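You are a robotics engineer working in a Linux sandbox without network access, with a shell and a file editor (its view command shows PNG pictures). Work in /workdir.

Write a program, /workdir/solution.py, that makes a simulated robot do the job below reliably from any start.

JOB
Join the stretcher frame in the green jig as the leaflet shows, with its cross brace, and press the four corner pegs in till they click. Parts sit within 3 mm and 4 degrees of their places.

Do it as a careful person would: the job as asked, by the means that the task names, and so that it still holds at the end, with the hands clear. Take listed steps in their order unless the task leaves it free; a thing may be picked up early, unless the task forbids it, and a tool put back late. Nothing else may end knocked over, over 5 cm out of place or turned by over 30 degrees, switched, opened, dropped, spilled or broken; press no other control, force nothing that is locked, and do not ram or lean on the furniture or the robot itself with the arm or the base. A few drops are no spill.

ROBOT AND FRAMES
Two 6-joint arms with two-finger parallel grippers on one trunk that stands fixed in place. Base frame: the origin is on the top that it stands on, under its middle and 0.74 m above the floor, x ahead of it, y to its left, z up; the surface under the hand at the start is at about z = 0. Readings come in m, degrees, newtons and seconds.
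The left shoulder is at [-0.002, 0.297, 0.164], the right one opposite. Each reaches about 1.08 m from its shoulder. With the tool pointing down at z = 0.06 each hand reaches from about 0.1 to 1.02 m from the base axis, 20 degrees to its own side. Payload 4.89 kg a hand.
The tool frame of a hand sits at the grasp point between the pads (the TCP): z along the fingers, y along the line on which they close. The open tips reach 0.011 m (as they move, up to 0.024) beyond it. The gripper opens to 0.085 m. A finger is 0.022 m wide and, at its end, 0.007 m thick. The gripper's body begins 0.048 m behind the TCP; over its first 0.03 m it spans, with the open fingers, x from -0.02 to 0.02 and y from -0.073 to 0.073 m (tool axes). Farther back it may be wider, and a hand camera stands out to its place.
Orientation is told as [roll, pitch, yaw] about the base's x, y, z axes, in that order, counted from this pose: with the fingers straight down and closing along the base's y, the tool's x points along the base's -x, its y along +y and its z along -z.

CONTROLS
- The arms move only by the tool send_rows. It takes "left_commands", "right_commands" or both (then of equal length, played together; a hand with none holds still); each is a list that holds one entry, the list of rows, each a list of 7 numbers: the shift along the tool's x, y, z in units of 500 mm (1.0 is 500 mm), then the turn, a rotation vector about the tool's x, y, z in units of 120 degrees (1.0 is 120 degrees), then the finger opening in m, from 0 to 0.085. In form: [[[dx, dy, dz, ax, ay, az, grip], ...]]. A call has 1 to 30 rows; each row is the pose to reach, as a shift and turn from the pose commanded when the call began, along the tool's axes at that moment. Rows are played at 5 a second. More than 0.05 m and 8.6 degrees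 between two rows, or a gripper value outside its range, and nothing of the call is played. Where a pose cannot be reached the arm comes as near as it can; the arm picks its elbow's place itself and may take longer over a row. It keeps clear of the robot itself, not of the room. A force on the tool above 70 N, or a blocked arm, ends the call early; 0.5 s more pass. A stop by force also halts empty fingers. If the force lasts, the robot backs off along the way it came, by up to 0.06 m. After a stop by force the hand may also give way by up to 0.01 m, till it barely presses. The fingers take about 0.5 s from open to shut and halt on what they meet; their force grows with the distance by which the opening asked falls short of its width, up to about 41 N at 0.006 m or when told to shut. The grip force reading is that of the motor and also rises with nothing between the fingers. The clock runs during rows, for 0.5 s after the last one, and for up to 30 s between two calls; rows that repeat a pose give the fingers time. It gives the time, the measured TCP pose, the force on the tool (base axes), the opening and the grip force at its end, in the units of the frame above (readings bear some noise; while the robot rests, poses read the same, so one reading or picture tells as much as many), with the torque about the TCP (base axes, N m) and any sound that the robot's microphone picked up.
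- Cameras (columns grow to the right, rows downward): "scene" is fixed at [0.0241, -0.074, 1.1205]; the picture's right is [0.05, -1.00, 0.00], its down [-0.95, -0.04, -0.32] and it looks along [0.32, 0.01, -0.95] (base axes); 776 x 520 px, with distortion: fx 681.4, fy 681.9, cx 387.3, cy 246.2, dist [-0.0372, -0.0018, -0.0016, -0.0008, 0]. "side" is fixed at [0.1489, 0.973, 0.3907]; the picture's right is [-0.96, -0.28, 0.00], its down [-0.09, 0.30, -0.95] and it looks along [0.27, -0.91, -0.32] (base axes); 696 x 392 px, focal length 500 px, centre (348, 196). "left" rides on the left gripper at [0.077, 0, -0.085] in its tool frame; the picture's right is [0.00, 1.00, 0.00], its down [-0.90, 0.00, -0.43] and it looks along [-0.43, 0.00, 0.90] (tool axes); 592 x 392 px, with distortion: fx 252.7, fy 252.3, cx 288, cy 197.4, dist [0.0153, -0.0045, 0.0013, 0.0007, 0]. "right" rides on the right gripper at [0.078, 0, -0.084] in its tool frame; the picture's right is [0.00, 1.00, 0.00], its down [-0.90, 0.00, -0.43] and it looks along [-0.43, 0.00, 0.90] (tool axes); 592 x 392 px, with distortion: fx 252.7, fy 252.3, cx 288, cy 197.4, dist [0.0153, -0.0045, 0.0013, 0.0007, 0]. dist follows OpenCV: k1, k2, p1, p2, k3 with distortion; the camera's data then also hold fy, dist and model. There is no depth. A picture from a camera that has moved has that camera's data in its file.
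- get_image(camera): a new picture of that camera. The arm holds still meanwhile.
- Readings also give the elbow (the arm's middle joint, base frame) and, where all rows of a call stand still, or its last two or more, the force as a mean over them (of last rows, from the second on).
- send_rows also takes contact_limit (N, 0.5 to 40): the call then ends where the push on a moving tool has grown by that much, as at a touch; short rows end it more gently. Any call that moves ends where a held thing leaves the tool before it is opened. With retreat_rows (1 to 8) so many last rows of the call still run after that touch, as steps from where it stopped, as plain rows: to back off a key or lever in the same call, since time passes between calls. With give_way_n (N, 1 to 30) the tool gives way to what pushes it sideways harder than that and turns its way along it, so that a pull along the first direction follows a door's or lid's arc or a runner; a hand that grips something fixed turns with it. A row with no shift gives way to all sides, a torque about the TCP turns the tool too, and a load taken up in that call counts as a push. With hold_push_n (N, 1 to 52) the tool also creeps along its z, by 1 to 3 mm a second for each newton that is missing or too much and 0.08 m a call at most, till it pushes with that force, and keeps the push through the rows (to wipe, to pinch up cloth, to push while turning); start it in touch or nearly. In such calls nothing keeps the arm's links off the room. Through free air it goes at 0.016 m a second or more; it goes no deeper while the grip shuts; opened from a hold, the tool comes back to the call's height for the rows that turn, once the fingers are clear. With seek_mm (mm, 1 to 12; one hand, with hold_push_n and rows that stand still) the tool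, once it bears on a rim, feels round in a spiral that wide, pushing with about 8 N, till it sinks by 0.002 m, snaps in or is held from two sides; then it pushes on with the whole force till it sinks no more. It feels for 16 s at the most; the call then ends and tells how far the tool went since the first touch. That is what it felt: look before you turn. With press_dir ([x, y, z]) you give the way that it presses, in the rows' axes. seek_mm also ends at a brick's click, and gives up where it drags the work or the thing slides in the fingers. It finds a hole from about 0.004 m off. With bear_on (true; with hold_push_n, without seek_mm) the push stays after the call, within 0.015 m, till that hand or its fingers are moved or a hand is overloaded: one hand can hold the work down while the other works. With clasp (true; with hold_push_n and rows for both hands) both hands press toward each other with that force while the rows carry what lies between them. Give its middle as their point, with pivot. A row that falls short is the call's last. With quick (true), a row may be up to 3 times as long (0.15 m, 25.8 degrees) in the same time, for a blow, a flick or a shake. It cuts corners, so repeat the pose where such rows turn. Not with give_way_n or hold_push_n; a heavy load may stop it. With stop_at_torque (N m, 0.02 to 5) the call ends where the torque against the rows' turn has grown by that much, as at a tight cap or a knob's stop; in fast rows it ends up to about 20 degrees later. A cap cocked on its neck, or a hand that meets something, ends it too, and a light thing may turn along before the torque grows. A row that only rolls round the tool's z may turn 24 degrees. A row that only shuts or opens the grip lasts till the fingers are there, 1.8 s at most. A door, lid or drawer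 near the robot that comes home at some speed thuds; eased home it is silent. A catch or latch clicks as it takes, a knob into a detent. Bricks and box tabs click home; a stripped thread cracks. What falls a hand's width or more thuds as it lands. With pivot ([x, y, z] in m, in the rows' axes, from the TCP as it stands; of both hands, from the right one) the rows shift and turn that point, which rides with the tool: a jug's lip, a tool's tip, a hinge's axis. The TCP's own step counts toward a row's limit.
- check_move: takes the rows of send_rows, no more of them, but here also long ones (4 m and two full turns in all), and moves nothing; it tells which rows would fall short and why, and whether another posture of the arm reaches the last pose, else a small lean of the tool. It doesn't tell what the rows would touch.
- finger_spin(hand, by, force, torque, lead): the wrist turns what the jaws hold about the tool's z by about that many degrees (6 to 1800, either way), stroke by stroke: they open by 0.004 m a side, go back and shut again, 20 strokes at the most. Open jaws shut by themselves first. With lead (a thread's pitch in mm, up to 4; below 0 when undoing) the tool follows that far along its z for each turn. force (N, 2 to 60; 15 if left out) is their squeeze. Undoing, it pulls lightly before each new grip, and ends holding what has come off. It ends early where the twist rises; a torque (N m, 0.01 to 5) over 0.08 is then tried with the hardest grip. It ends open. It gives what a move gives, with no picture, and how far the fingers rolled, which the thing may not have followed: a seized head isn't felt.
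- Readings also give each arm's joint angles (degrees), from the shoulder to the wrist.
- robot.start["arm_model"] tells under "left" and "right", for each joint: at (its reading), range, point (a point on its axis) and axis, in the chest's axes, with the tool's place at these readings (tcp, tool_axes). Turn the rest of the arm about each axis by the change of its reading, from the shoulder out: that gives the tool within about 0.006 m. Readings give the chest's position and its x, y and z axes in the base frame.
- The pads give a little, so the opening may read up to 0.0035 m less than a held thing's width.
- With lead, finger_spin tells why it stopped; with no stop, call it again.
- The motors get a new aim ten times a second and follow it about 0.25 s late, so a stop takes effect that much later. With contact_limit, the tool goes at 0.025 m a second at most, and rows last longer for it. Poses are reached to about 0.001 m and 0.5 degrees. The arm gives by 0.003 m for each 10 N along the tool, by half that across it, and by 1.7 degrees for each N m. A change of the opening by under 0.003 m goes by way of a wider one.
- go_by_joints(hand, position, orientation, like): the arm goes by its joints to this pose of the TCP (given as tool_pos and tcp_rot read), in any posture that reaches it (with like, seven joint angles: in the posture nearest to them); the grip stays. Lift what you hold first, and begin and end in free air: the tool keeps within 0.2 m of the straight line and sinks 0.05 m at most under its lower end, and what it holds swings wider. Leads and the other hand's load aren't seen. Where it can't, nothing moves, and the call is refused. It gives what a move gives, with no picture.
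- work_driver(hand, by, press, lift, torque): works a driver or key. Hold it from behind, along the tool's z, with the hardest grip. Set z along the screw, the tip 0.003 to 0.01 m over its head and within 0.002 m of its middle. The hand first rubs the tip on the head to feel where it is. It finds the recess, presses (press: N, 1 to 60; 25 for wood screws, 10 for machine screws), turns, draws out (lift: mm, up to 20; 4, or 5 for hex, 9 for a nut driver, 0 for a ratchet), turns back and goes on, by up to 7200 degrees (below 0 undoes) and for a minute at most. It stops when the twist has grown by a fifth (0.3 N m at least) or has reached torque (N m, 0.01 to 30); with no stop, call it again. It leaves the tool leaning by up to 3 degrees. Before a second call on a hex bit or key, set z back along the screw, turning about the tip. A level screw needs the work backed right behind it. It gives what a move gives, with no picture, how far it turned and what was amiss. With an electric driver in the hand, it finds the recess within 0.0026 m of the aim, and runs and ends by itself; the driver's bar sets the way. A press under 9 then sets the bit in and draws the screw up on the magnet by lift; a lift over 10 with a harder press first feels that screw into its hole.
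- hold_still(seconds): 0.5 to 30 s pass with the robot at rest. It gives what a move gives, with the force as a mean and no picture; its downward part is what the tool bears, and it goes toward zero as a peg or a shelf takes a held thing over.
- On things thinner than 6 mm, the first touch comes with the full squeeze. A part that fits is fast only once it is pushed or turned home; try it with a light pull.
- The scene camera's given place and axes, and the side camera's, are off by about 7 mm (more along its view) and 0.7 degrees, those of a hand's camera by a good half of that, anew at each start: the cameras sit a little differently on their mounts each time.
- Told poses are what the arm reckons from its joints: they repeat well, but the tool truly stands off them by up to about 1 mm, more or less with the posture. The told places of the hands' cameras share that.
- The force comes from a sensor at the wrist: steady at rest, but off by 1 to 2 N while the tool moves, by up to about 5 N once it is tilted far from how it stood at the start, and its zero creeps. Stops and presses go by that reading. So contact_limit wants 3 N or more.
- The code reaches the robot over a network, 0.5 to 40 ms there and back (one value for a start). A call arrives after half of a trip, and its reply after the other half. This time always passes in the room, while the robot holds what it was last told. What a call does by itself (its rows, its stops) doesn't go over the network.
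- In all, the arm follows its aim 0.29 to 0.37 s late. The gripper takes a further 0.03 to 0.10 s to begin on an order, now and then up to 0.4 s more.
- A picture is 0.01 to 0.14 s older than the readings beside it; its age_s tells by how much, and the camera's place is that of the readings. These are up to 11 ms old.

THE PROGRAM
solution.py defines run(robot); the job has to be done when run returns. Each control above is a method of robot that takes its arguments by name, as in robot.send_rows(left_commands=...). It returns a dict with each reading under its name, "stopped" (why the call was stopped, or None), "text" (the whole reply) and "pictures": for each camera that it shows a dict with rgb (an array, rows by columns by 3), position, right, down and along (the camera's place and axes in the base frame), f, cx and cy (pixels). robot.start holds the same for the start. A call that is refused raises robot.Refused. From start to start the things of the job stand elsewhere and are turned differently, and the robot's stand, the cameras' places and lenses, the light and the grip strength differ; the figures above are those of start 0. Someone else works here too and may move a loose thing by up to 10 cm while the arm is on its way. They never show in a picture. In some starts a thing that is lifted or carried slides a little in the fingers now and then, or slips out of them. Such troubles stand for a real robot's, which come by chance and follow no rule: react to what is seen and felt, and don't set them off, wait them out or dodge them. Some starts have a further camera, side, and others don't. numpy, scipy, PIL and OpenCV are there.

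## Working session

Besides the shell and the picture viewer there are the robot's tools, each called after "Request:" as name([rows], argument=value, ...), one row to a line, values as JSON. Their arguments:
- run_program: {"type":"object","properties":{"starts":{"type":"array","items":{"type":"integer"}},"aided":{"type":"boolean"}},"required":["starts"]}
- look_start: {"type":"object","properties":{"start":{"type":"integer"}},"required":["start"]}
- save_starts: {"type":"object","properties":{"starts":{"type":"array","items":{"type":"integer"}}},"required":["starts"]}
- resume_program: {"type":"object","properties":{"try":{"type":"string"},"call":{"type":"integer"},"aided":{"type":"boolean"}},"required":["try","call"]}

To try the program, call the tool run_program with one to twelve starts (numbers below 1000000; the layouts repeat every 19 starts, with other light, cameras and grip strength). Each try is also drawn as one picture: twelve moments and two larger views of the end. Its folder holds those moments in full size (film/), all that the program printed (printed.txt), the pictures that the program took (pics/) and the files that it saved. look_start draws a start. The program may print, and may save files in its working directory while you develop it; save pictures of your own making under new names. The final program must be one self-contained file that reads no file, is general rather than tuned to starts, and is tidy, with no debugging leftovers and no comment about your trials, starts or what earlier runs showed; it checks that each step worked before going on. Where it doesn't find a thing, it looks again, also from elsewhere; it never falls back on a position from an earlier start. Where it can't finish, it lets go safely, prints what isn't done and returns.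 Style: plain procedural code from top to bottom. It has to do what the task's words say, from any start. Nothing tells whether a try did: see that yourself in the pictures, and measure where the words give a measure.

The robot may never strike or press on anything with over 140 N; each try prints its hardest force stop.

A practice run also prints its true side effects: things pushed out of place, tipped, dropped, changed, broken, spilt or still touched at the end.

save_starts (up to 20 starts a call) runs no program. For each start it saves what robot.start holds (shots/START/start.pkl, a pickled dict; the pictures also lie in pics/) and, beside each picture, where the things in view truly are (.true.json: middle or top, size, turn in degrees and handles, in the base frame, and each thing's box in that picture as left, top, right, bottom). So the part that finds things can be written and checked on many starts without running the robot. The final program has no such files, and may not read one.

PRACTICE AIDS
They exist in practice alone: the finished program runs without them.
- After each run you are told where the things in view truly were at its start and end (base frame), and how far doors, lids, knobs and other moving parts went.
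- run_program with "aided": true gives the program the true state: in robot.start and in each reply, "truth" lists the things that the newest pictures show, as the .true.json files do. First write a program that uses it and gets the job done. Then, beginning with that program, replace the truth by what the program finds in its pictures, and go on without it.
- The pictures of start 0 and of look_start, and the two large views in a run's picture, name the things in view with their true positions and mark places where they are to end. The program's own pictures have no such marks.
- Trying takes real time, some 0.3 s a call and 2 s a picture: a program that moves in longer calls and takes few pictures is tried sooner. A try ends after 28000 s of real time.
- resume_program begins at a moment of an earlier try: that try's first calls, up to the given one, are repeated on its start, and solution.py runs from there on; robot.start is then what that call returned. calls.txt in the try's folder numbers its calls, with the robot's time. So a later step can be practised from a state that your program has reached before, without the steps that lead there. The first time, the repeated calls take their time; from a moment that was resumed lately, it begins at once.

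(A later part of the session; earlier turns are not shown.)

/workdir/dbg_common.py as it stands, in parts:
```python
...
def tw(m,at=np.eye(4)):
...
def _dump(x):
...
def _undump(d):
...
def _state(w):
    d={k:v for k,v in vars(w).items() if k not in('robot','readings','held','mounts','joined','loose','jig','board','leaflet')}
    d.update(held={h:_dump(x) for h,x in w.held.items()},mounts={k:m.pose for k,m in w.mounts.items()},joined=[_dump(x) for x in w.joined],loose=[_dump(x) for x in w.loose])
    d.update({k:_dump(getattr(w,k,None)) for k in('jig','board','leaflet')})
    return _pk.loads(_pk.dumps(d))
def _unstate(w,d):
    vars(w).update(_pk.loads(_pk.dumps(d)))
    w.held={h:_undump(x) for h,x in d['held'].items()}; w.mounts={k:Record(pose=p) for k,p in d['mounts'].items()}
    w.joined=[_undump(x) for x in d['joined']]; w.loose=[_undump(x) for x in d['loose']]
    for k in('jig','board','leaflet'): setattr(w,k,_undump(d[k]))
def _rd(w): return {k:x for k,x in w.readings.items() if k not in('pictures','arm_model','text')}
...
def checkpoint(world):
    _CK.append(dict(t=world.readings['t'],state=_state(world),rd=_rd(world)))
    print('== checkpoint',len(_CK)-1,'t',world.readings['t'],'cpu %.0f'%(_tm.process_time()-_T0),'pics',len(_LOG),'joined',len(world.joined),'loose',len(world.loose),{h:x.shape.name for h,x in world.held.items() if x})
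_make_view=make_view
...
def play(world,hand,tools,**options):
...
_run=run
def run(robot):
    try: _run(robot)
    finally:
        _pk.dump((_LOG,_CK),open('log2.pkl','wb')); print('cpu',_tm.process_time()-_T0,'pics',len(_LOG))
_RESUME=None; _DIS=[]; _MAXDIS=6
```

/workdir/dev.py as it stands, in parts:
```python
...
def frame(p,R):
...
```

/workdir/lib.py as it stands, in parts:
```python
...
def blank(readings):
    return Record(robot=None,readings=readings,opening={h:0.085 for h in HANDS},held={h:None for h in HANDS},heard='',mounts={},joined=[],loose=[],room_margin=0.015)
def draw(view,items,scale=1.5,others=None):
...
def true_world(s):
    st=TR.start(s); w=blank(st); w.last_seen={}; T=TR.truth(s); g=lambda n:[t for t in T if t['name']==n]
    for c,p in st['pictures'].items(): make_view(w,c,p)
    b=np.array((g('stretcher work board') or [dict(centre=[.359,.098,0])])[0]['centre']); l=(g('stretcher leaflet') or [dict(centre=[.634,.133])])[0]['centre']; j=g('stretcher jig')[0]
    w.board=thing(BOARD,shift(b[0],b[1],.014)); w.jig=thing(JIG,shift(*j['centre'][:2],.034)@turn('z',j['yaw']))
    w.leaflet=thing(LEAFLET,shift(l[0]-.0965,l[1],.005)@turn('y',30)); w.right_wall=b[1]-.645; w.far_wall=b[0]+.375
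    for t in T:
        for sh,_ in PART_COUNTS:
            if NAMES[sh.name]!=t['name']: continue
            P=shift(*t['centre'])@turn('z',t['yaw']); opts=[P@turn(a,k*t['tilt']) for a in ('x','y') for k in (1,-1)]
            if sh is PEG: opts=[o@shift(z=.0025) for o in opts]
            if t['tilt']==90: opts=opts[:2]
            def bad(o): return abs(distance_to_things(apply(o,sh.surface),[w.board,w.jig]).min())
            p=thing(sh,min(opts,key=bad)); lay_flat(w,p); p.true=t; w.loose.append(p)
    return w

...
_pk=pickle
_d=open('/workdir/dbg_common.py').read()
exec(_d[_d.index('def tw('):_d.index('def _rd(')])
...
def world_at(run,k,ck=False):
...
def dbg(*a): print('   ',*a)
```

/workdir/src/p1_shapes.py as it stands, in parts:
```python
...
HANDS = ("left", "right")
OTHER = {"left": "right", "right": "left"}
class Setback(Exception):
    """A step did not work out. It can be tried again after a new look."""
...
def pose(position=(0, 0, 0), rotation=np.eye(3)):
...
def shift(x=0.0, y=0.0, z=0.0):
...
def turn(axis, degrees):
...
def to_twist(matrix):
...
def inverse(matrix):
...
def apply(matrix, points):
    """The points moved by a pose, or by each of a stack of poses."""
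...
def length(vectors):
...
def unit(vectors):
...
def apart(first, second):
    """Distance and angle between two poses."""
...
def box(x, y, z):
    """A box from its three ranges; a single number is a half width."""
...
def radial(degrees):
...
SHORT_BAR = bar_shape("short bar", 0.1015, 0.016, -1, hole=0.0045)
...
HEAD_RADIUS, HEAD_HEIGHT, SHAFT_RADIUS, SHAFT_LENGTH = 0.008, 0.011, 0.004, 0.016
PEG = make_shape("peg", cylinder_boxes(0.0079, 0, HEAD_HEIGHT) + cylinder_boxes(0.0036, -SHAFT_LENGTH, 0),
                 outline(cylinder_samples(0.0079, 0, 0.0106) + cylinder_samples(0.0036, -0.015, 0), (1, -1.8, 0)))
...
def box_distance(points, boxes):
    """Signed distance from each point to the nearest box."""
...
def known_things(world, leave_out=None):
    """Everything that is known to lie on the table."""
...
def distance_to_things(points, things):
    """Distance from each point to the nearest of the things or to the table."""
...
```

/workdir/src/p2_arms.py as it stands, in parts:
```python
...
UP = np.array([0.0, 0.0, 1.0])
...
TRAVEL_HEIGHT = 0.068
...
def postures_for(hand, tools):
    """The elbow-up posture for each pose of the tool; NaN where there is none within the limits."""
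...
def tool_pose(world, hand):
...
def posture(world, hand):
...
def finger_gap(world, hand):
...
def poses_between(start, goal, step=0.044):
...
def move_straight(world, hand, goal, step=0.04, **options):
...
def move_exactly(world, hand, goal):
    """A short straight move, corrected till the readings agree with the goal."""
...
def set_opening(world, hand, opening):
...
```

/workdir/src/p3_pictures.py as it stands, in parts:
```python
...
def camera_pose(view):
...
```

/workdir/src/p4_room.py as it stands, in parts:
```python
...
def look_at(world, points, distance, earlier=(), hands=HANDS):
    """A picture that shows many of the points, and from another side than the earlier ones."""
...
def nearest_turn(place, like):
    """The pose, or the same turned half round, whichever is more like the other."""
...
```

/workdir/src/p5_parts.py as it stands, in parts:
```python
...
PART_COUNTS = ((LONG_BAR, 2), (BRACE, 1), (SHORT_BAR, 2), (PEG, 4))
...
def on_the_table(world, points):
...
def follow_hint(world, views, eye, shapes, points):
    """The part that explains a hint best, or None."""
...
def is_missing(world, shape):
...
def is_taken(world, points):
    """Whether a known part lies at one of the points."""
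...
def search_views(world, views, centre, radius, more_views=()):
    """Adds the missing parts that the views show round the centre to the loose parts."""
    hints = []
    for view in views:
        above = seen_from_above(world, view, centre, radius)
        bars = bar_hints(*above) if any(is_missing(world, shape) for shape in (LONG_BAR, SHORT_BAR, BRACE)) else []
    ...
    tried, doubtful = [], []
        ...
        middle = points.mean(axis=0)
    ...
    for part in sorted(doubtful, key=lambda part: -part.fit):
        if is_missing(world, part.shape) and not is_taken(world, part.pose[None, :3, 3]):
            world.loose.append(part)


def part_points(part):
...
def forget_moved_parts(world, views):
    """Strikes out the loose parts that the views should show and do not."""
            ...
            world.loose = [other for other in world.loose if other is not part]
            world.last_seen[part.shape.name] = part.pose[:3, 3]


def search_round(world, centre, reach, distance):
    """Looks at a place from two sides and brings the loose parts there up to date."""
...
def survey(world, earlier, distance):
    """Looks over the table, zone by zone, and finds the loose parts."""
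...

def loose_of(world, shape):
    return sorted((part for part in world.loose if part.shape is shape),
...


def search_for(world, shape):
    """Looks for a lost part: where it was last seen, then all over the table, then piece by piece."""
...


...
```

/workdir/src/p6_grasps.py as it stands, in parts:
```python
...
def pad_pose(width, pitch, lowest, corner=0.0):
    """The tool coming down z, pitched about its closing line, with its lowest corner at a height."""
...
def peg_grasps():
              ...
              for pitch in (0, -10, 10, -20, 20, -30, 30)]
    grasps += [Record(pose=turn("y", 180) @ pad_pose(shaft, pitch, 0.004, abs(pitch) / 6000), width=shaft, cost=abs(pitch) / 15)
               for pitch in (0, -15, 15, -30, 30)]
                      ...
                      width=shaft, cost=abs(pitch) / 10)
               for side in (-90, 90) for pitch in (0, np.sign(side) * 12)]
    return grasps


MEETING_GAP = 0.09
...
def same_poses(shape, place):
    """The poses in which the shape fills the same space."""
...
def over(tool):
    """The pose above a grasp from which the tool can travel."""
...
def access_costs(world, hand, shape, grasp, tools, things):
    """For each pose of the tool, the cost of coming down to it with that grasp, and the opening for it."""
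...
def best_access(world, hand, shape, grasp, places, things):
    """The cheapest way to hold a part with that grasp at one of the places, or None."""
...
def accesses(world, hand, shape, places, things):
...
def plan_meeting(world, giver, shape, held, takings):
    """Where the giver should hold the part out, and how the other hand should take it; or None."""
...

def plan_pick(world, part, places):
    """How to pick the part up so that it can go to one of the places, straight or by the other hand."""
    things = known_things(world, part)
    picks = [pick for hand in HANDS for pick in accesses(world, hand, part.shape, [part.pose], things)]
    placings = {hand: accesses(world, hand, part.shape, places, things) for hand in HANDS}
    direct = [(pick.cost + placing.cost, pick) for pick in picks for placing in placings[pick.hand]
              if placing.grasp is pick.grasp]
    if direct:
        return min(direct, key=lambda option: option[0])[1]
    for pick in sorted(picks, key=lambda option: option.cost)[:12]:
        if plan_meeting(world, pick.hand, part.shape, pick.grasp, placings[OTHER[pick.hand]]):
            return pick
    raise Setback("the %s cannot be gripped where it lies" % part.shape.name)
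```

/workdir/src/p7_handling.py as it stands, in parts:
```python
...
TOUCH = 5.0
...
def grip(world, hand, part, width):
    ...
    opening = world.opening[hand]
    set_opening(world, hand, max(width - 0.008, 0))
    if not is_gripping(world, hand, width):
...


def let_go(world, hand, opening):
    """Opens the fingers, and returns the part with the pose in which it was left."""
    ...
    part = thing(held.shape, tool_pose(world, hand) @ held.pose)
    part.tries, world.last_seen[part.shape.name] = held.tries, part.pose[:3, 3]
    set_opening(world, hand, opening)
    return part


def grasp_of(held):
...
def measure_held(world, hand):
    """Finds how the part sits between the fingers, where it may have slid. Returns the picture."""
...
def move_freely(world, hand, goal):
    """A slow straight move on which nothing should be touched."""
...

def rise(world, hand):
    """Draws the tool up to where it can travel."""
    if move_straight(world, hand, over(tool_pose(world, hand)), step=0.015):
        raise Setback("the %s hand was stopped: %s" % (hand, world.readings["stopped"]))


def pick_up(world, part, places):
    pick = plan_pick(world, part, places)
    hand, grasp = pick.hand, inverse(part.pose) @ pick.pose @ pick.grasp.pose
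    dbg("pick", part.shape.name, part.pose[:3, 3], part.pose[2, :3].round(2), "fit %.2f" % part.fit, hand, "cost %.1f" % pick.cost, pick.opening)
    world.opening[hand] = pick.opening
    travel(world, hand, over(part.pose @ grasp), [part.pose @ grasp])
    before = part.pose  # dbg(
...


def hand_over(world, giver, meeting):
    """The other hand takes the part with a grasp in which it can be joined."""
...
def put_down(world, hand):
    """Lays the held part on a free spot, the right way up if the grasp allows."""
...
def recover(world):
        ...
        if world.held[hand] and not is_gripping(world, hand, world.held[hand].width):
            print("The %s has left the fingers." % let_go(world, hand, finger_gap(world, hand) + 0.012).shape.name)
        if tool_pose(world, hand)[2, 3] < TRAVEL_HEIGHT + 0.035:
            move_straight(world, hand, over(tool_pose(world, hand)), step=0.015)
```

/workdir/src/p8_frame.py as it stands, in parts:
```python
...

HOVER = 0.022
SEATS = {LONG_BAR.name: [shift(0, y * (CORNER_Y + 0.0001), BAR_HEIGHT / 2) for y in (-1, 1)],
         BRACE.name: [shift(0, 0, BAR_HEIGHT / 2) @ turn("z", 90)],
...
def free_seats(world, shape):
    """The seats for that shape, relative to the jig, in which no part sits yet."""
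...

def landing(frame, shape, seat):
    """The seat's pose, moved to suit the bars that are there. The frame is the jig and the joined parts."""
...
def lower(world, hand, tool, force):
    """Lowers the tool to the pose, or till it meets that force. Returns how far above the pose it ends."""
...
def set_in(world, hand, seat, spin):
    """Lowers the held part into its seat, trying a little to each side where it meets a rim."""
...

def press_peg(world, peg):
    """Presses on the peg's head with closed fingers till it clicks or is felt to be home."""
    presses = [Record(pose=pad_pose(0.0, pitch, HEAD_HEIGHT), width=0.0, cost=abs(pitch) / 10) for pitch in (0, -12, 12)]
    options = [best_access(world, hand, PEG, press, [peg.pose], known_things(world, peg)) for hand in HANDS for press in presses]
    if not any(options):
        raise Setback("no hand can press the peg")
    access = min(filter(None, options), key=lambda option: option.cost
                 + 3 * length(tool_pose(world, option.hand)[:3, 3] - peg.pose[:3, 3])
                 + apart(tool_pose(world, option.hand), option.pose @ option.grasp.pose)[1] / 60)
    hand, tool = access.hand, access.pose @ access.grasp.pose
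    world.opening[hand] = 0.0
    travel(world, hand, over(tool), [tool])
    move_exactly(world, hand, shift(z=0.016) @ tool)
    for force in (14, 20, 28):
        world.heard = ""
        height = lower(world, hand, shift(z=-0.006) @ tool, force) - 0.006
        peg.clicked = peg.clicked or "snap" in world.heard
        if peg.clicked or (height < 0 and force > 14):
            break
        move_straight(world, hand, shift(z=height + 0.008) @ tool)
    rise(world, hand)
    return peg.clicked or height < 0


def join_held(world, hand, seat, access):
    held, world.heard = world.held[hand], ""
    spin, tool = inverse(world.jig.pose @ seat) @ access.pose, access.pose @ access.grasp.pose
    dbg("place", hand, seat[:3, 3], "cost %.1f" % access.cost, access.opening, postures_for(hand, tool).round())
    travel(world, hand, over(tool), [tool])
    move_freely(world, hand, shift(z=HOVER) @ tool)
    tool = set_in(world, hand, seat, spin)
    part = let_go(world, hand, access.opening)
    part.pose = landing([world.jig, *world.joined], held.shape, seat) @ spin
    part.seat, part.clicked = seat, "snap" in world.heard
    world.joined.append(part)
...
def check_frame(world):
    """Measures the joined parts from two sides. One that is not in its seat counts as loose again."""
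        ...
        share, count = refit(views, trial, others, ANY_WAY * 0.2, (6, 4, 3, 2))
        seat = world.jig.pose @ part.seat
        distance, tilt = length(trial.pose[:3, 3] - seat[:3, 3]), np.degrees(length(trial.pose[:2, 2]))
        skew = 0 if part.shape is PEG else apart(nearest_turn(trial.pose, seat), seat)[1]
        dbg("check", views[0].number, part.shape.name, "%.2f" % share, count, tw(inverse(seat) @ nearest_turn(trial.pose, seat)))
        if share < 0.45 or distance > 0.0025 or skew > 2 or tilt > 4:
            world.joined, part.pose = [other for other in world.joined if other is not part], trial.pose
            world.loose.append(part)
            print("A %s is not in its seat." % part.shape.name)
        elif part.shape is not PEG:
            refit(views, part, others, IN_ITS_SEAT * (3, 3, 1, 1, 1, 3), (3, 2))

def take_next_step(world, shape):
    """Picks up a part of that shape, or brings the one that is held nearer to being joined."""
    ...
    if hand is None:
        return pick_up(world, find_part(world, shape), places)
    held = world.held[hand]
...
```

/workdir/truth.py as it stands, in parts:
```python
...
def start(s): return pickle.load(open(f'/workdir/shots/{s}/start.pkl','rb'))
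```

View /workdir/tmp/a.png

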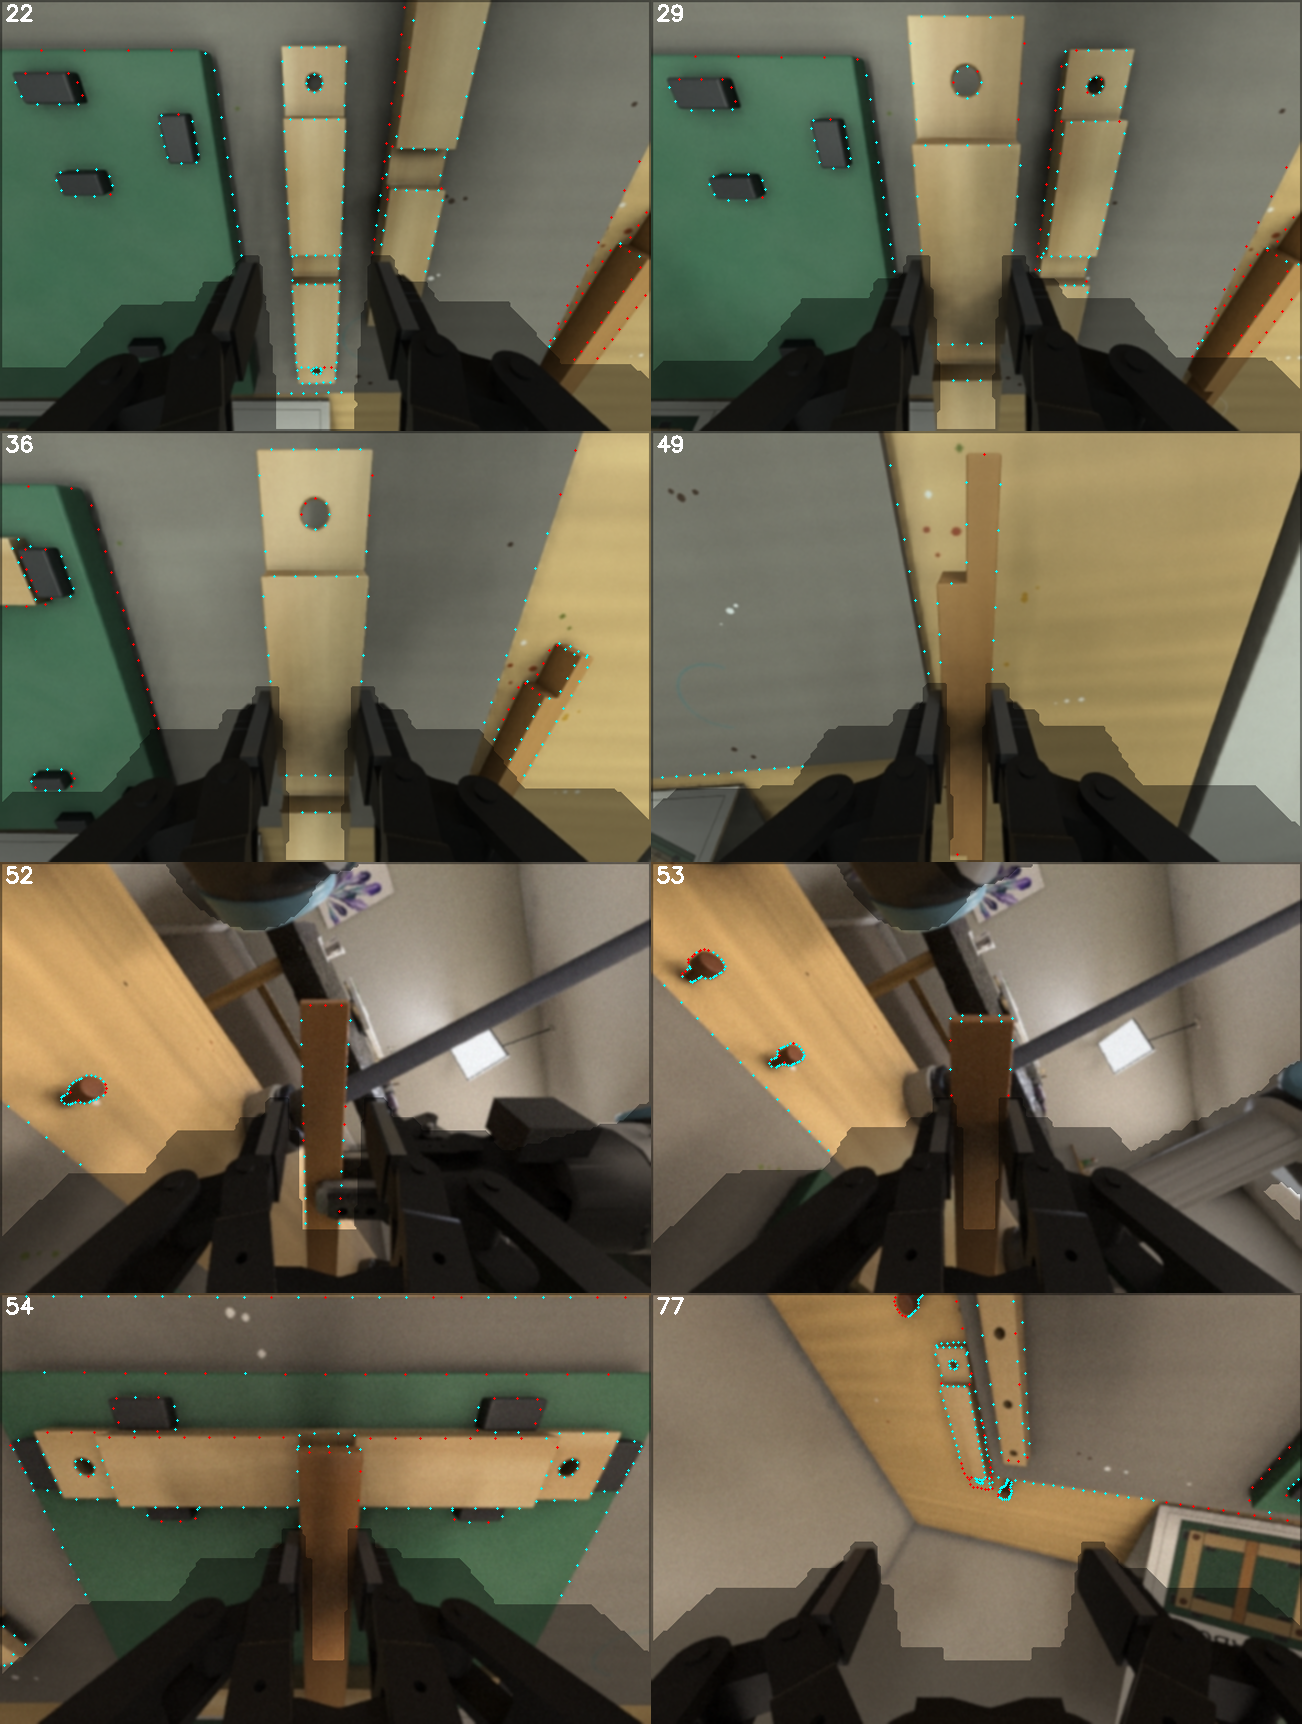

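```bash
cd /workdir; python - <<'EOF'
def sub(p,a,b,n=1):
    p='/workdir/'+p; s=open(p).read(); assert a in s,(p,a); open(p,'w').write(s.replace(a,b))
open('/workdir/ed.py','w').write('''def sub(p,a,b):
    import glob
    p=glob.glob('/workdir/src/'+p+'*.py')[0] if len(p)==2 else '/workdir/'+p
    s=open(p).read(); assert s.count(a)==1,(p,s.count(a),a); open(p,'w').write(s.replace(a,b))
def func(p,name,new):
    import glob,re
    p=glob.glob('/workdir/src/'+p+'*.py')[0]; s=open(p).read()
    i=s.index('def %s('%name); m=re.search(r'\\n\\n\\n|\\Z',s[i:]); j=i+m.start()
    new=new.strip('\\n')
    open(p,'w').write(s[:i]+new+s[j:] if new else s[:i]+s[j+3:])
''')
from ed import *
sub('p7',"""    set_opening(world, hand, max(width - 0.008, 0))""","""    set_opening(world, hand, 0)""")
sub('p6',"""    grasps += [Record(pose=turn("y", 180) @""","""    grasps += [Record(pose=pad_pose(head, pitch, -0.0048), width=head, cost=4.0) for pitch in (-55, 55)]
    grasps += [Record(pose=turn("y", 180) @""")
sub('p6',"""               for side in (-90, 90) for pitch in (0, np.sign(side) * 12)]
""","""               for side in (-90, 90) for pitch in (0, np.sign(side) * 12)]
    grasps += [Record(pose=turn("y", side) @ shift(x=-np.sign(side) * offset) @ pad_pose(head, 0, -0.0055), width=head, cost=1.0)
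               for side in (-90, 90) for offset in (-0.002, 0.0055, 0.013)]
""")
func('p6','plan_pick','''
def plan_pick(world, part, places):
    """How to pick the part up: best so that it can go straight to a place, else by way of the other hand.

    Failing both, any grasp will do to put it down elsewhere. None if there is no grasp at all.
    """
    things = known_things(world, part)
    picks = [pick for hand in HANDS for pick in accesses(world, hand, part.shape, [part.pose], things)]
    picks.sort(key=lambda pick: pick.cost)
    placings = {hand: accesses(world, hand, part.shape, places, things) if places and picks else [] for hand in HANDS}
    direct = [(pick.cost + placing.cost, pick) for pick in picks for placing in placings[pick.hand]
              if placing.grasp is pick.grasp]
    if direct:
        return min(direct, key=lambda option: option[0])[1]
    for pick in picks[:12]:
        if plan_meeting(world, pick.hand, part.shape, pick.grasp, placings[OTHER[pick.hand]]):
            return pick
    return picks[0] if picks else None


def plan_press(world, point, things):
    """The hand, and the pose of its tool, to press on a point with closed fingers."""
    presses = [Record(pose=pad_pose(0.0, pitch, 0.0), width=0.0, cost=abs(pitch) / 6) for pitch in (0, -12, 12)]
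    options = []
    for hand, press in product(HANDS, presses):
        tools = same_poses(PEG, shift(*point)) @ press.pose
        effort = np.abs(postures_for(hand, tools) - posture(world, hand)).sum(axis=1) / 150
        costs = access_costs(world, hand, PEG, press, tools, things)[0] + press.cost + np.nan_to_num(effort)
        options.append((costs.min(), hand, tools[costs.argmin()]))
    cost, hand, tool = min(options, key=lambda option: option[0])
    if np.isinf(cost):
        raise Setback("no hand can press there")
    return hand, tool
''')
sub('p7',"""def pick_up(world, part, places):
    pick = plan_pick(world, part, places)
""","""def drag_clear(world, part):
    \"\"\"Presses on a part that cannot be gripped where it lies, and draws it to where it has more room.\"\"\"
    things, points, middle = known_things(world, part), apply(part.pose, part.shape.surface), part.pose[:3, 3]
    top = points[length(points[:, :2] - middle[:2]) < 0.014, 2].max()
    ways = np.array([radial(angle) * distance for angle in range(0, 360, 15) for distance in (0.02, 0.035, 0.05)])
    blocked = np.min([distance_to_things(points + 0.003 * UP + share * ways[:, None], things) for share in (0.3, 0.6, 1)], axis=(0, 2)) < 0
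    upper = points[points[:, 2] > middle[2] + 0.003] + ways[:, None]
    room = np.minimum(distance_to_things(upper, things), 0.012).mean(axis=1)
    worth = room - 0.02 * length(middle + ways - world.jig.pose[:3, 3]) - 0.01 * length(ways) - blocked
    way = ways[np.argmax(worth + np.random.default_rng(part.tries).normal(0, 0.0002 * part.tries, len(ways)))]
    spot = np.append(middle[:2], top) + (0.005 * part.pose[:3, 2] * (1, 1, 0) - 0.005 * unit(way) if part.shape is PEG else 0)
    hand, tool = plan_press(world, spot, things)
    dbg("drag", part.shape.name, middle, way, hand)
    world.opening[hand] = 0.0
    travel(world, hand, over(tool), [tool, shift(*way) @ tool])
    if move_straight(world, hand, shift(z=-0.011) @ tool, step=0.02, contact_limit=TOUCH):
        touching = tool_pose(world, hand)
        play(world, hand, [touching] * 4 + poses_between(touching, shift(*way) @ touching, 0.005), hold_push_n=5)
        dbg("dragged", tw(inverse(touching) @ tool_pose(world, hand)), world.readings[hand + "_ft_force"], world.readings["text"][:300])
        part.pose = shift(*way) @ part.pose
    rise(world, hand)


def pick_up(world, part, places):
    pick = plan_pick(world, part, places)
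    if pick is None:
        return drag_clear(world, part)
""")
sub('p7',"""            print("The %s has left the fingers." % let_go(world, hand, finger_gap(world, hand) + 0.012).shape.name)
""","""            part = let_go(world, hand, world.held[hand].width + 0.012)
            world.lost.append(part)
            print("The %s has left the fingers." % part.shape.name)
""")
sub('p7',"""    part.tries, world.last_seen[part.shape.name] = held.tries, part.pose[:3, 3]
""","""    part.tries = held.tries
""")
sub('p5',"""            world.last_seen[part.shape.name] = part.pose[:3, 3]
""","""            world.lost.append(part)
            dbg("forgot", part.shape.name, part.pose[:3, 3], "%.2f" % share, count)
""")
func('p5','loose_of','')
func('p5','search_for','''
def search_for_lost(world):
    """Looks round the places from which parts have gone."""
    while world.lost:
        part = world.lost.pop()
        for reach, distance in ((0.08, 0.2), (0.17, 0.3)):
            if is_missing(world, part.shape):
                search_round(world, part.pose[:3, 3], reach, distance)
        dbg("searched for", part.shape.name, part.pose[:3, 3], "still missing" if is_missing(world, part.shape) else "found")


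def search_everywhere(world, shape):
    """Looks for a missing part all over the table, and then piece by piece."""
    survey(world, [], 0.26)
    for y, x in product((-0.22, 0, -0.46, 0.22, 0.46), (-0.02, -0.22, 0.2)):
        spot = apply(world.board.pose, (x, y, 0))
        if is_missing(world, shape) and on_the_table(world, spot) and (x < 0.1 or abs(y) > 0.2):
            search_round(world, spot, 0.12, 0.22)
    if is_missing(world, shape):
        raise Setback("a %s cannot be found" % shape.name)
''')
func('p5','find_part','''
def look_closely(world, old):
    """Measures a loose part anew from close by, and what lies round it. None if it has gone."""
    shape, views = old.shape, []
    for _ in range(2):
        views.append(look_at(world, part_points(old), 0.17 if shape is PEG else 0.2, views))
    world.loose = [part for part in world.loose if part is not old]
    forget_moved_parts(world, views)
    ends = [(0, 0, 0.004)] if shape is PEG else [(x, 0, 0.003) for x in shape.bounds[:, 0]]
    part = follow_hint(world, views, camera_pose(views[-1])[:3, 3], (shape,), apply(old.pose, ends))
    if part and part.fit > 0.65 and not is_taken(world, part.pose[None, :3, 3]):
        part.tries = old.tries + 1
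        world.loose.append(part)
    else:
        dbg("not confirmed", shape.name, old.pose[:3, 3], part and part.fit, views[0].number)
        part = None
        world.lost.append(old)
    if any(is_missing(world, kind) for kind, _ in PART_COUNTS):
        search_views(world, views, old.pose[:3, 3], 0.3)
    return part
''')
sub('p5',"""            world.loose.append(part)
        elif part:""","""            world.loose.append(part)
            dbg("found", part.shape.name, part.pose[:3, 3], part.pose[2, :3].round(2), "%.2f" % part.fit)
        elif part:""")
sub('p5',"""        if is_missing(world, part.shape) and not is_taken(world, part.pose[None, :3, 3]):
            world.loose.append(part)
""","""        if is_missing(world, part.shape) and not is_taken(world, part.pose[None, :3, 3]):
            world.loose.append(part)
            dbg("doubtful", part.shape.name, part.pose[:3, 3], part.pose[2, :3].round(2), "%.2f" % part.fit)
""")
func('p8','press_peg','''
def press_peg(world, peg):
    """Presses on the peg's head with closed fingers till it clicks or is felt to be home."""
    hand, tool = plan_press(world, apply(peg.pose, (0, 0, HEAD_HEIGHT)), known_things(world, peg))
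    world.opening[hand] = 0.0
    travel(world, hand, over(tool), [tool])
    move_exactly(world, hand, shift(z=0.016) @ tool)
    for force in (14, 19, 26):
        world.heard = ""
        height = lower(world, hand, shift(z=-0.008) @ tool, force) - 0.008
        peg.clicked = peg.clicked or "snap" in world.heard
        if peg.clicked or (height < 0.0005 and force > 14):
            break
        move_straight(world, hand, shift(z=height + 0.006) @ tool)
    rise(world, hand)
    return peg.clicked or height < 0.0005


def add_to_frame(world, part, seat):
    """Notes that the part sits in that seat, presses it home if it is a peg, and checks the frame."""
    place = landing([world.jig, *world.joined], part.shape, seat)
    part.pose, part.seat, part.clicked = nearest_turn(place, part.pose), seat, "snap" in world.heard
    world.loose = [other for other in world.loose if other is not part]
    world.joined.append(part)
    rise_both(world)
    if part.shape is PEG:
        press_peg(world, part)
    check_frame(world)
''')
func('p8','join_held','''
def join_held(world, hand, seat, access):
    spin = pose(rotation=(inverse(world.jig.pose @ seat) @ access.pose)[:3, :3])
    tool, world.heard = world.jig.pose @ seat @ spin @ access.grasp.pose, ""
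    dbg("place", hand, seat[:3, 3], "cost %.1f" % access.cost, access.opening, postures_for(hand, tool).round())
    travel(world, hand, over(tool), [tool])
    move_freely(world, hand, shift(z=HOVER) @ tool)
    set_in(world, hand, seat, spin)
    add_to_frame(world, let_go(world, hand, access.opening), seat)
''')
func('p8','take_next_step','''
def lies_in_the_jig(world, part):
    points = apply(inverse(world.jig.pose) @ part.pose, part.shape.surface)
    return box_distance(points, box(0.13, 0.105, (0, 0.1))[None]).min() < 0


def fetch_part(world, shape, seats, places):
    """Picks up a part of that shape, or first one that lies in the jig in the way."""
    wanted = [part for part in world.loose if part.shape is shape or lies_in_the_jig(world, part)]
    if not wanted:
        return search_everywhere(world, shape)
    part = look_closely(world, min(wanted, key=lambda part: part.tries - 100 * lies_in_the_jig(world, part)
                                   + length(part.pose[:3, 3] - world.jig.pose[:3, 3])))
    if part is None:
        return None
    for seat in seats:
        if part.shape is shape and is_seated(world, part, seat, 0.011 * (shape is PEG)) and part.tries < 4:
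            world.heard = ""
            return add_to_frame(world, part, seat)
    return pick_up(world, part, places if part.shape is shape else [])


def take_next_step(world, shape):
    """Fetches a part of that shape, or brings the one that is held nearer to being joined."""
    seats = free_seats(world, shape)
    places = [world.jig.pose @ seat @ shift(z=PEG_STANDING * (shape is PEG)) for seat in seats]
    hand = next((hand for hand in HANDS if world.held[hand]), None)
    if hand is None and world.lost:
        return search_for_lost(world)
    if hand is None:
        return fetch_part(world, shape, seats, places)
    held = world.held[hand]
    held.failures += 1
    if held.shape is not shape or held.failures > 3:
        return put_down(world, hand)
    measure_held(world, hand)
    access = best_access(world, hand, shape, grasp_of(held), places, known_things(world))
    if access:
        return join_held(world, hand, seats[access.place], access)
    takings = accesses(world, OTHER[hand], shape, places, known_things(world))
    meeting = plan_meeting(world, hand, shape, grasp_of(held), takings)
    return hand_over(world, hand, meeting) if meeting else put_down(world, hand)
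''')
sub('p8',"HOVER = 0.022\n","HOVER, PEG_STANDING = 0.022, 0.007\n")
sub('p8',"""        distance, tilt = length(trial.pose[:3, 3] - seat[:3, 3]), np.degrees(length(trial.pose[:2, 2]))
        skew = 0 if part.shape is PEG else apart(nearest_turn(trial.pose, seat), seat)[1]
""","")
sub('p8',"""        seat = world.jig.pose @ part.seat
""","""        seat = world.jig.pose @ part.seat  # dbg(
""")
sub('p8',"if share < 0.45 or distance > 0.0025 or skew > 2 or tilt > 4:","if share < 0.45 or not is_seated(world, trial, part.seat):")
sub('p8',"""def landing(""","""def is_seated(world, part, seat, may_stand=0.0):
    \"\"\"Whether the part is in the seat, or at most by may_stand above it.\"\"\"
    error = to_twist(nearest_turn(inverse(world.jig.pose @ seat) @ part.pose, np.eye(4)))
    error[2] -= np.clip(error[2], 0, may_stand)
    if part.shape is PEG:
        return length(error[:3]) < 0.0025 and part.pose[2, 2] > 0.985
    return length(error[:3]) < 0.0025 and np.degrees(length(error[3:])) < 2.5


def landing(""")
sub('p8',"last_seen={}","lost=[]")
func('p7','rise','''
def rise(world, hand):
    """Draws the tool up to where it can travel."""
    if move_straight(world, hand, over(tool_pose(world, hand)), step=0.015):
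        raise Setback("the %s hand was stopped: %s" % (hand, world.readings["stopped"]))


def rise_both(world):
    for hand in HANDS:
        if tool_pose(world, hand)[2, 3] < TRAVEL_HEIGHT + 0.035:
            rise(world, hand)
''')
sub('p7',"""        if tool_pose(world, hand)[2, 3] < TRAVEL_HEIGHT + 0.035:
            move_straight(world, hand, over(tool_pose(world, hand)), step=0.015)
""","""    rise_both(world)
""")
sub('dbg_common.py',"""    d={k:v for k,v in vars(w).items() if k not in('robot','readings','held','mounts','joined','loose','jig','board','leaflet')}
""","""    d={k:v for k,v in vars(w).items() if k not in('robot','readings','held','mounts','joined','loose','jig','board','leaflet')}
    d['lost']=[_dump(x) for x in w.lost]
""")
sub('dbg_common.py',"""w.loose=[_undump(x) for x in d['loose']]
""","""w.loose=[_undump(x) for x in d['loose']]; w.lost=[_undump(x) for x in d.get('lost',[])]
""")
sub('dbg_common.py',"""def run(robot):
    try: _run(robot)
    finally:
""","""_TIMES={}
class _Timed:
    def __init__(s,r): s.r=r; s.start=r.start; s.Refused=r.Refused
    def __getattr__(s,n):
        def f(**k):
            t=_tm.time()
            try: return getattr(s.r,n)(**k)
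            finally: e=_TIMES.setdefault(n,[0,0]); e[0]+=1; e[1]+=round(_tm.time()-t,2)
        return f
def run(robot):
    t0=_tm.time()
    try: _run(_Timed(robot))
    finally:
        print('real %.0f'%(_tm.time()-t0),{k:(a,round(b)) for k,(a,b) in _TIMES.items()},_tm.strftime('%H:%M:%S',_tm.gmtime(t0)))
""")
sub('dbg_common.py',"""    print('== checkpoint'""","""    if len(_CK)>_MAXSTALL and len(_CK[-_MAXSTALL]['state']['joined'])>=len(world.joined): raise RuntimeError('stalled')
    print('== checkpoint'""")
sub('dbg_common.py',"_MAXDIS=6","_MAXDIS=30; _MAXSTALL=14")
EOF
sed -i 's/w.last_seen={}/w.lost=[]/; s/joined=\[\],loose=\[\]/joined=[],loose=[],lost=[]/' lib.py
python - <<'EOF'
from lib import *
w=world_at('011_start0',16,True)
p=[x for x in w.loose if x.shape is SHORT_BAR][0]; print(p.pose, w.board.pose[:3,3])
print(plan_pick(w,p,[w.jig.pose@s for s in free_seats(w,SHORT_BAR)]))
def travel(*a): raise SystemExit
drag_clear(w,p)
EOF
python build.py 011_start0 16
```

```text
[[ 0.9994 -0.0348 -0.      0.449 ]
 [-0.0348 -0.9994  0.     -0.3763]
 [-0.     -0.     -1.      0.009 ]
 [ 0.      0.      0.      1.    ]] [0.359  0.0474 0.014 ]
None
    drag short bar [ 0.449  -0.3763  0.009 ] [-0.0193 -0.0052  0.    ] right
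t 641.6
389 641.6 s hold_still
1909 linesTraceback (most recent call last):
  File "<string>", line 473, in robot_agrees
AttributeError: 'NoneType' object has no attribute 'check_move'

During handling of the above exception, another exception occurred:

Traceback (most recent call last):
  File "<stdin>", line 6, in <module>
  File "<string>", line 1501, in drag_clear
  File "<string>", line 566, in travel
  File "<string>", line 532, in find_route
  File "<string>", line 474, in robot_agrees
AttributeError: 'NoneType' object has no attribute 'Refused'
```

```bash
cd /workdir; python - <<'EOF'
from ed import *
sub('p7',"""    upper = points[points[:, 2] > middle[2] + 0.003] + ways[:, None]
    room = np.minimum(distance_to_things(upper, things), 0.012).mean(axis=1)
    worth = room - 0.02 * length(middle + ways - world.jig.pose[:3, 3]) - 0.01 * length(ways) - blocked
    way = ways[np.argmax(worth + np.random.default_rng(part.tries).normal(0, 0.0002 * part.tries, len(ways)))]
""","""    spine = apply(part.pose, np.outer(np.linspace(*part.shape.bounds[:, 0] * 0.6, 5), (1, 0, 0))) - 0.003 * UP
    round_it = np.concatenate([spine + radial(angle) * radius for angle in range(0, 360, 30) for radius in (0.02, 0.028, 0.036)])
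    room = (distance_to_things(round_it + ways[:, None], things) > 0.001).mean(axis=1)
    worth = room - 0.3 * length(middle + ways - world.jig.pose[:3, 3]) - 0.6 * length(ways) - 9 * blocked
    way = ways[np.argmax(worth + np.random.default_rng(part.tries).normal(0, 0.003 * part.tries, len(ways)))]
""")
EOF
python - <<'EOF' 2>&1 | head -3
from lib import *
w=world_at('011_start0',16,True)
p=[x for x in w.loose if x.shape is SHORT_BAR][0]
drag_clear(w,p)
EOF
python build.py 011_start0 16
```

```text
    drag short bar [ 0.449  -0.3763  0.009 ] [-0.01   -0.0173  0.    ] right
Traceback (most recent call last):
  File "<string>", line 473, in robot_agrees
t 641.6
389 641.6 s hold_still
1910 lines
```

Request:
resume_program(try="011_start0", call=389)

```text
start 0: the program crashed; ended at 1022 s after 282 calls; force stops 0; side effects: none; picture: runs/012_start0/film.png
truly, at the start (base frame, m): stretcher jig middle [0.359, 0.048, 0.028], turned -90.0 degrees; long stretcher bar middle [0.359, 0.25, 0.023], turned 0.0 degrees; short stretcher bar middle [0.337, -0.227, 0.023], turned -158.0 degrees; long stretcher bar middle [0.292, 0.309, 0.023], turned 178.0 degrees; short stretcher bar middle [0.451, -0.409, 0.009], turned 165.0 degrees; cross brace middle [0.428, 0.478, 0.011], turned -6.0 degrees; corner peg middle [0.536, -0.336, 0.014], turned -52.0 degrees; corner peg middle [0.174, -0.255, 0.014], turned -154.0 degrees; corner peg middle [0.171, -0.176, 0.014], turned -147.0 degrees; corner peg middle [0.306, -0.393, 0.014], turned -133.0 degrees; stretcher leaflet middle [0.632, 0.051, 0.133], turned -91.0 degrees; stretcher work board middle [0.359, 0.048, 0.016], turned -90.0 degrees
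truly, at the end (base frame, m): stretcher jig middle [0.359, 0.048, 0.028], turned -90.0 degrees; long stretcher bar middle [0.273, 0.048, 0.043], turned -90.0 degrees; short stretcher bar middle [0.358, -0.063, 0.043], turned 180.0 degrees; long stretcher bar middle [0.444, 0.048, 0.043], turned 90.0 degrees; short stretcher bar middle [0.358, 0.159, 0.043], turned 0.0 degrees; cross brace middle [0.359, 0.048, 0.043], turned 180.0 degrees; corner peg middle [0.536, -0.336, 0.014], turned -52.0 degrees; corner peg middle [0.273, 0.159, 0.049], turned -125.0 degrees; corner peg middle [0.444, -0.063, 0.05], turned -133.0 degrees; corner peg middle [0.306, -0.393, 0.014], turned -133.0 degrees
0 degrees; another posture of the arm reaches the last pose)
   [1022] ROBOT DISAGREES left [[98.0, 2.0, 21.0, 24.0, 90.0, 0.0], [91.0, 9.0, 23.0, 33.0, 93.0, 3.0], [81.0, 17.0, 25.0, 45.0, 97.0, 6.0], [74.0, 23.0, 27.0, 55.0, 100.0, 9.0], [71.0, 28.0, 31.0, 64.0, 100.0, 13.0], [70.0, 33.0, 36.0, 76.0, 100.0, 18.0], [69.0, 38.0, 40.0, 86.0, 100.0, 22.0], [68.0, 42.0, 44.0, 95.0, 99.0, 26.0], [67.0, 47.0, 49.0, 107.0, 99.0, 31.0], [66.0, 51.0, 53.0, 117.0, 99.0, 35.0]] [98.  2. 23. 24. 90.  0.] left hand would fall short: row 3, 4, 5, 6, 7, 8, 9, 10, 11, 12, 13, 14, 15, 16, 17, 18, 19, 20, 21, 22, 23, 24, 25, 26, 27, 28 (row 3: the arm would meet the robot's body; short by 0.043 m and 4.0 degrees; another posture of the arm reaches the last pose)
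real 593 {'check_move': (111, 161), 'send_rows': (140, 372), 'get_image': (30, 31), 'hold_still': (1, 1)} 20:11:12
cpu 28.822033483 pics 30
Traceback (most recent call last):
  File "solution.py", line 1904, in run
    try: _run(_Timed(robot))
         ~~~~^^^^^^^^^^^^^^^
  File "solution.py", line 1820, in run
    take_next_step(world, next_shape(world))
    ~~~~~~~~~~~~~~^^^^^^^^^^^^^^^^^^^^^^^^^^
  File "solution.py", line 1796, in take_next_step
    return fetch_part(world, shape, seats, places)
  File "solution.py", line 1777, in fetch_part
    part = look_closely(world, min(wanted, key=lambda part: part.tries - 100 * lies_in_the_jig(world, part)
  File "solution.py", line 1202, in look_closely
    views.append(look_at(world, part_points(old), 0.17 if shape is PEG else 0.2, views))
                 ~~~~~~~^^^^^^^^^^^^^^^^^^^^^^^^^^^^^^^^^^^^^^^^^^^^^^^^^^^^^^^^^^^^^^^
  File "solution.py", line 850, in look_at
    travel(world, hand, tool)
    ~~~~~~^^^^^^^^^^^^^^^^^^^
  File "solution.py", line 566, in travel
    route = find_route(world, hand, postures[0])
  File "solution.py", line 532, in find_route
    if robot_agrees(world, hand, arm_links(hand, postures)[0]):
       ~~~~~~~~~~~~^^^^^^^^^^^^^^^^^^^^^^^^^^^^^^^^^^^^^^^^^^^
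  File "solution.py", line 1890, in robot_agrees
    if len(_DIS)>_MAXDIS: raise RuntimeError('too many')
                          ^^^^^^^^^^^^^^^^^^^^^^^^^^^^^^
RuntimeError: too many
```

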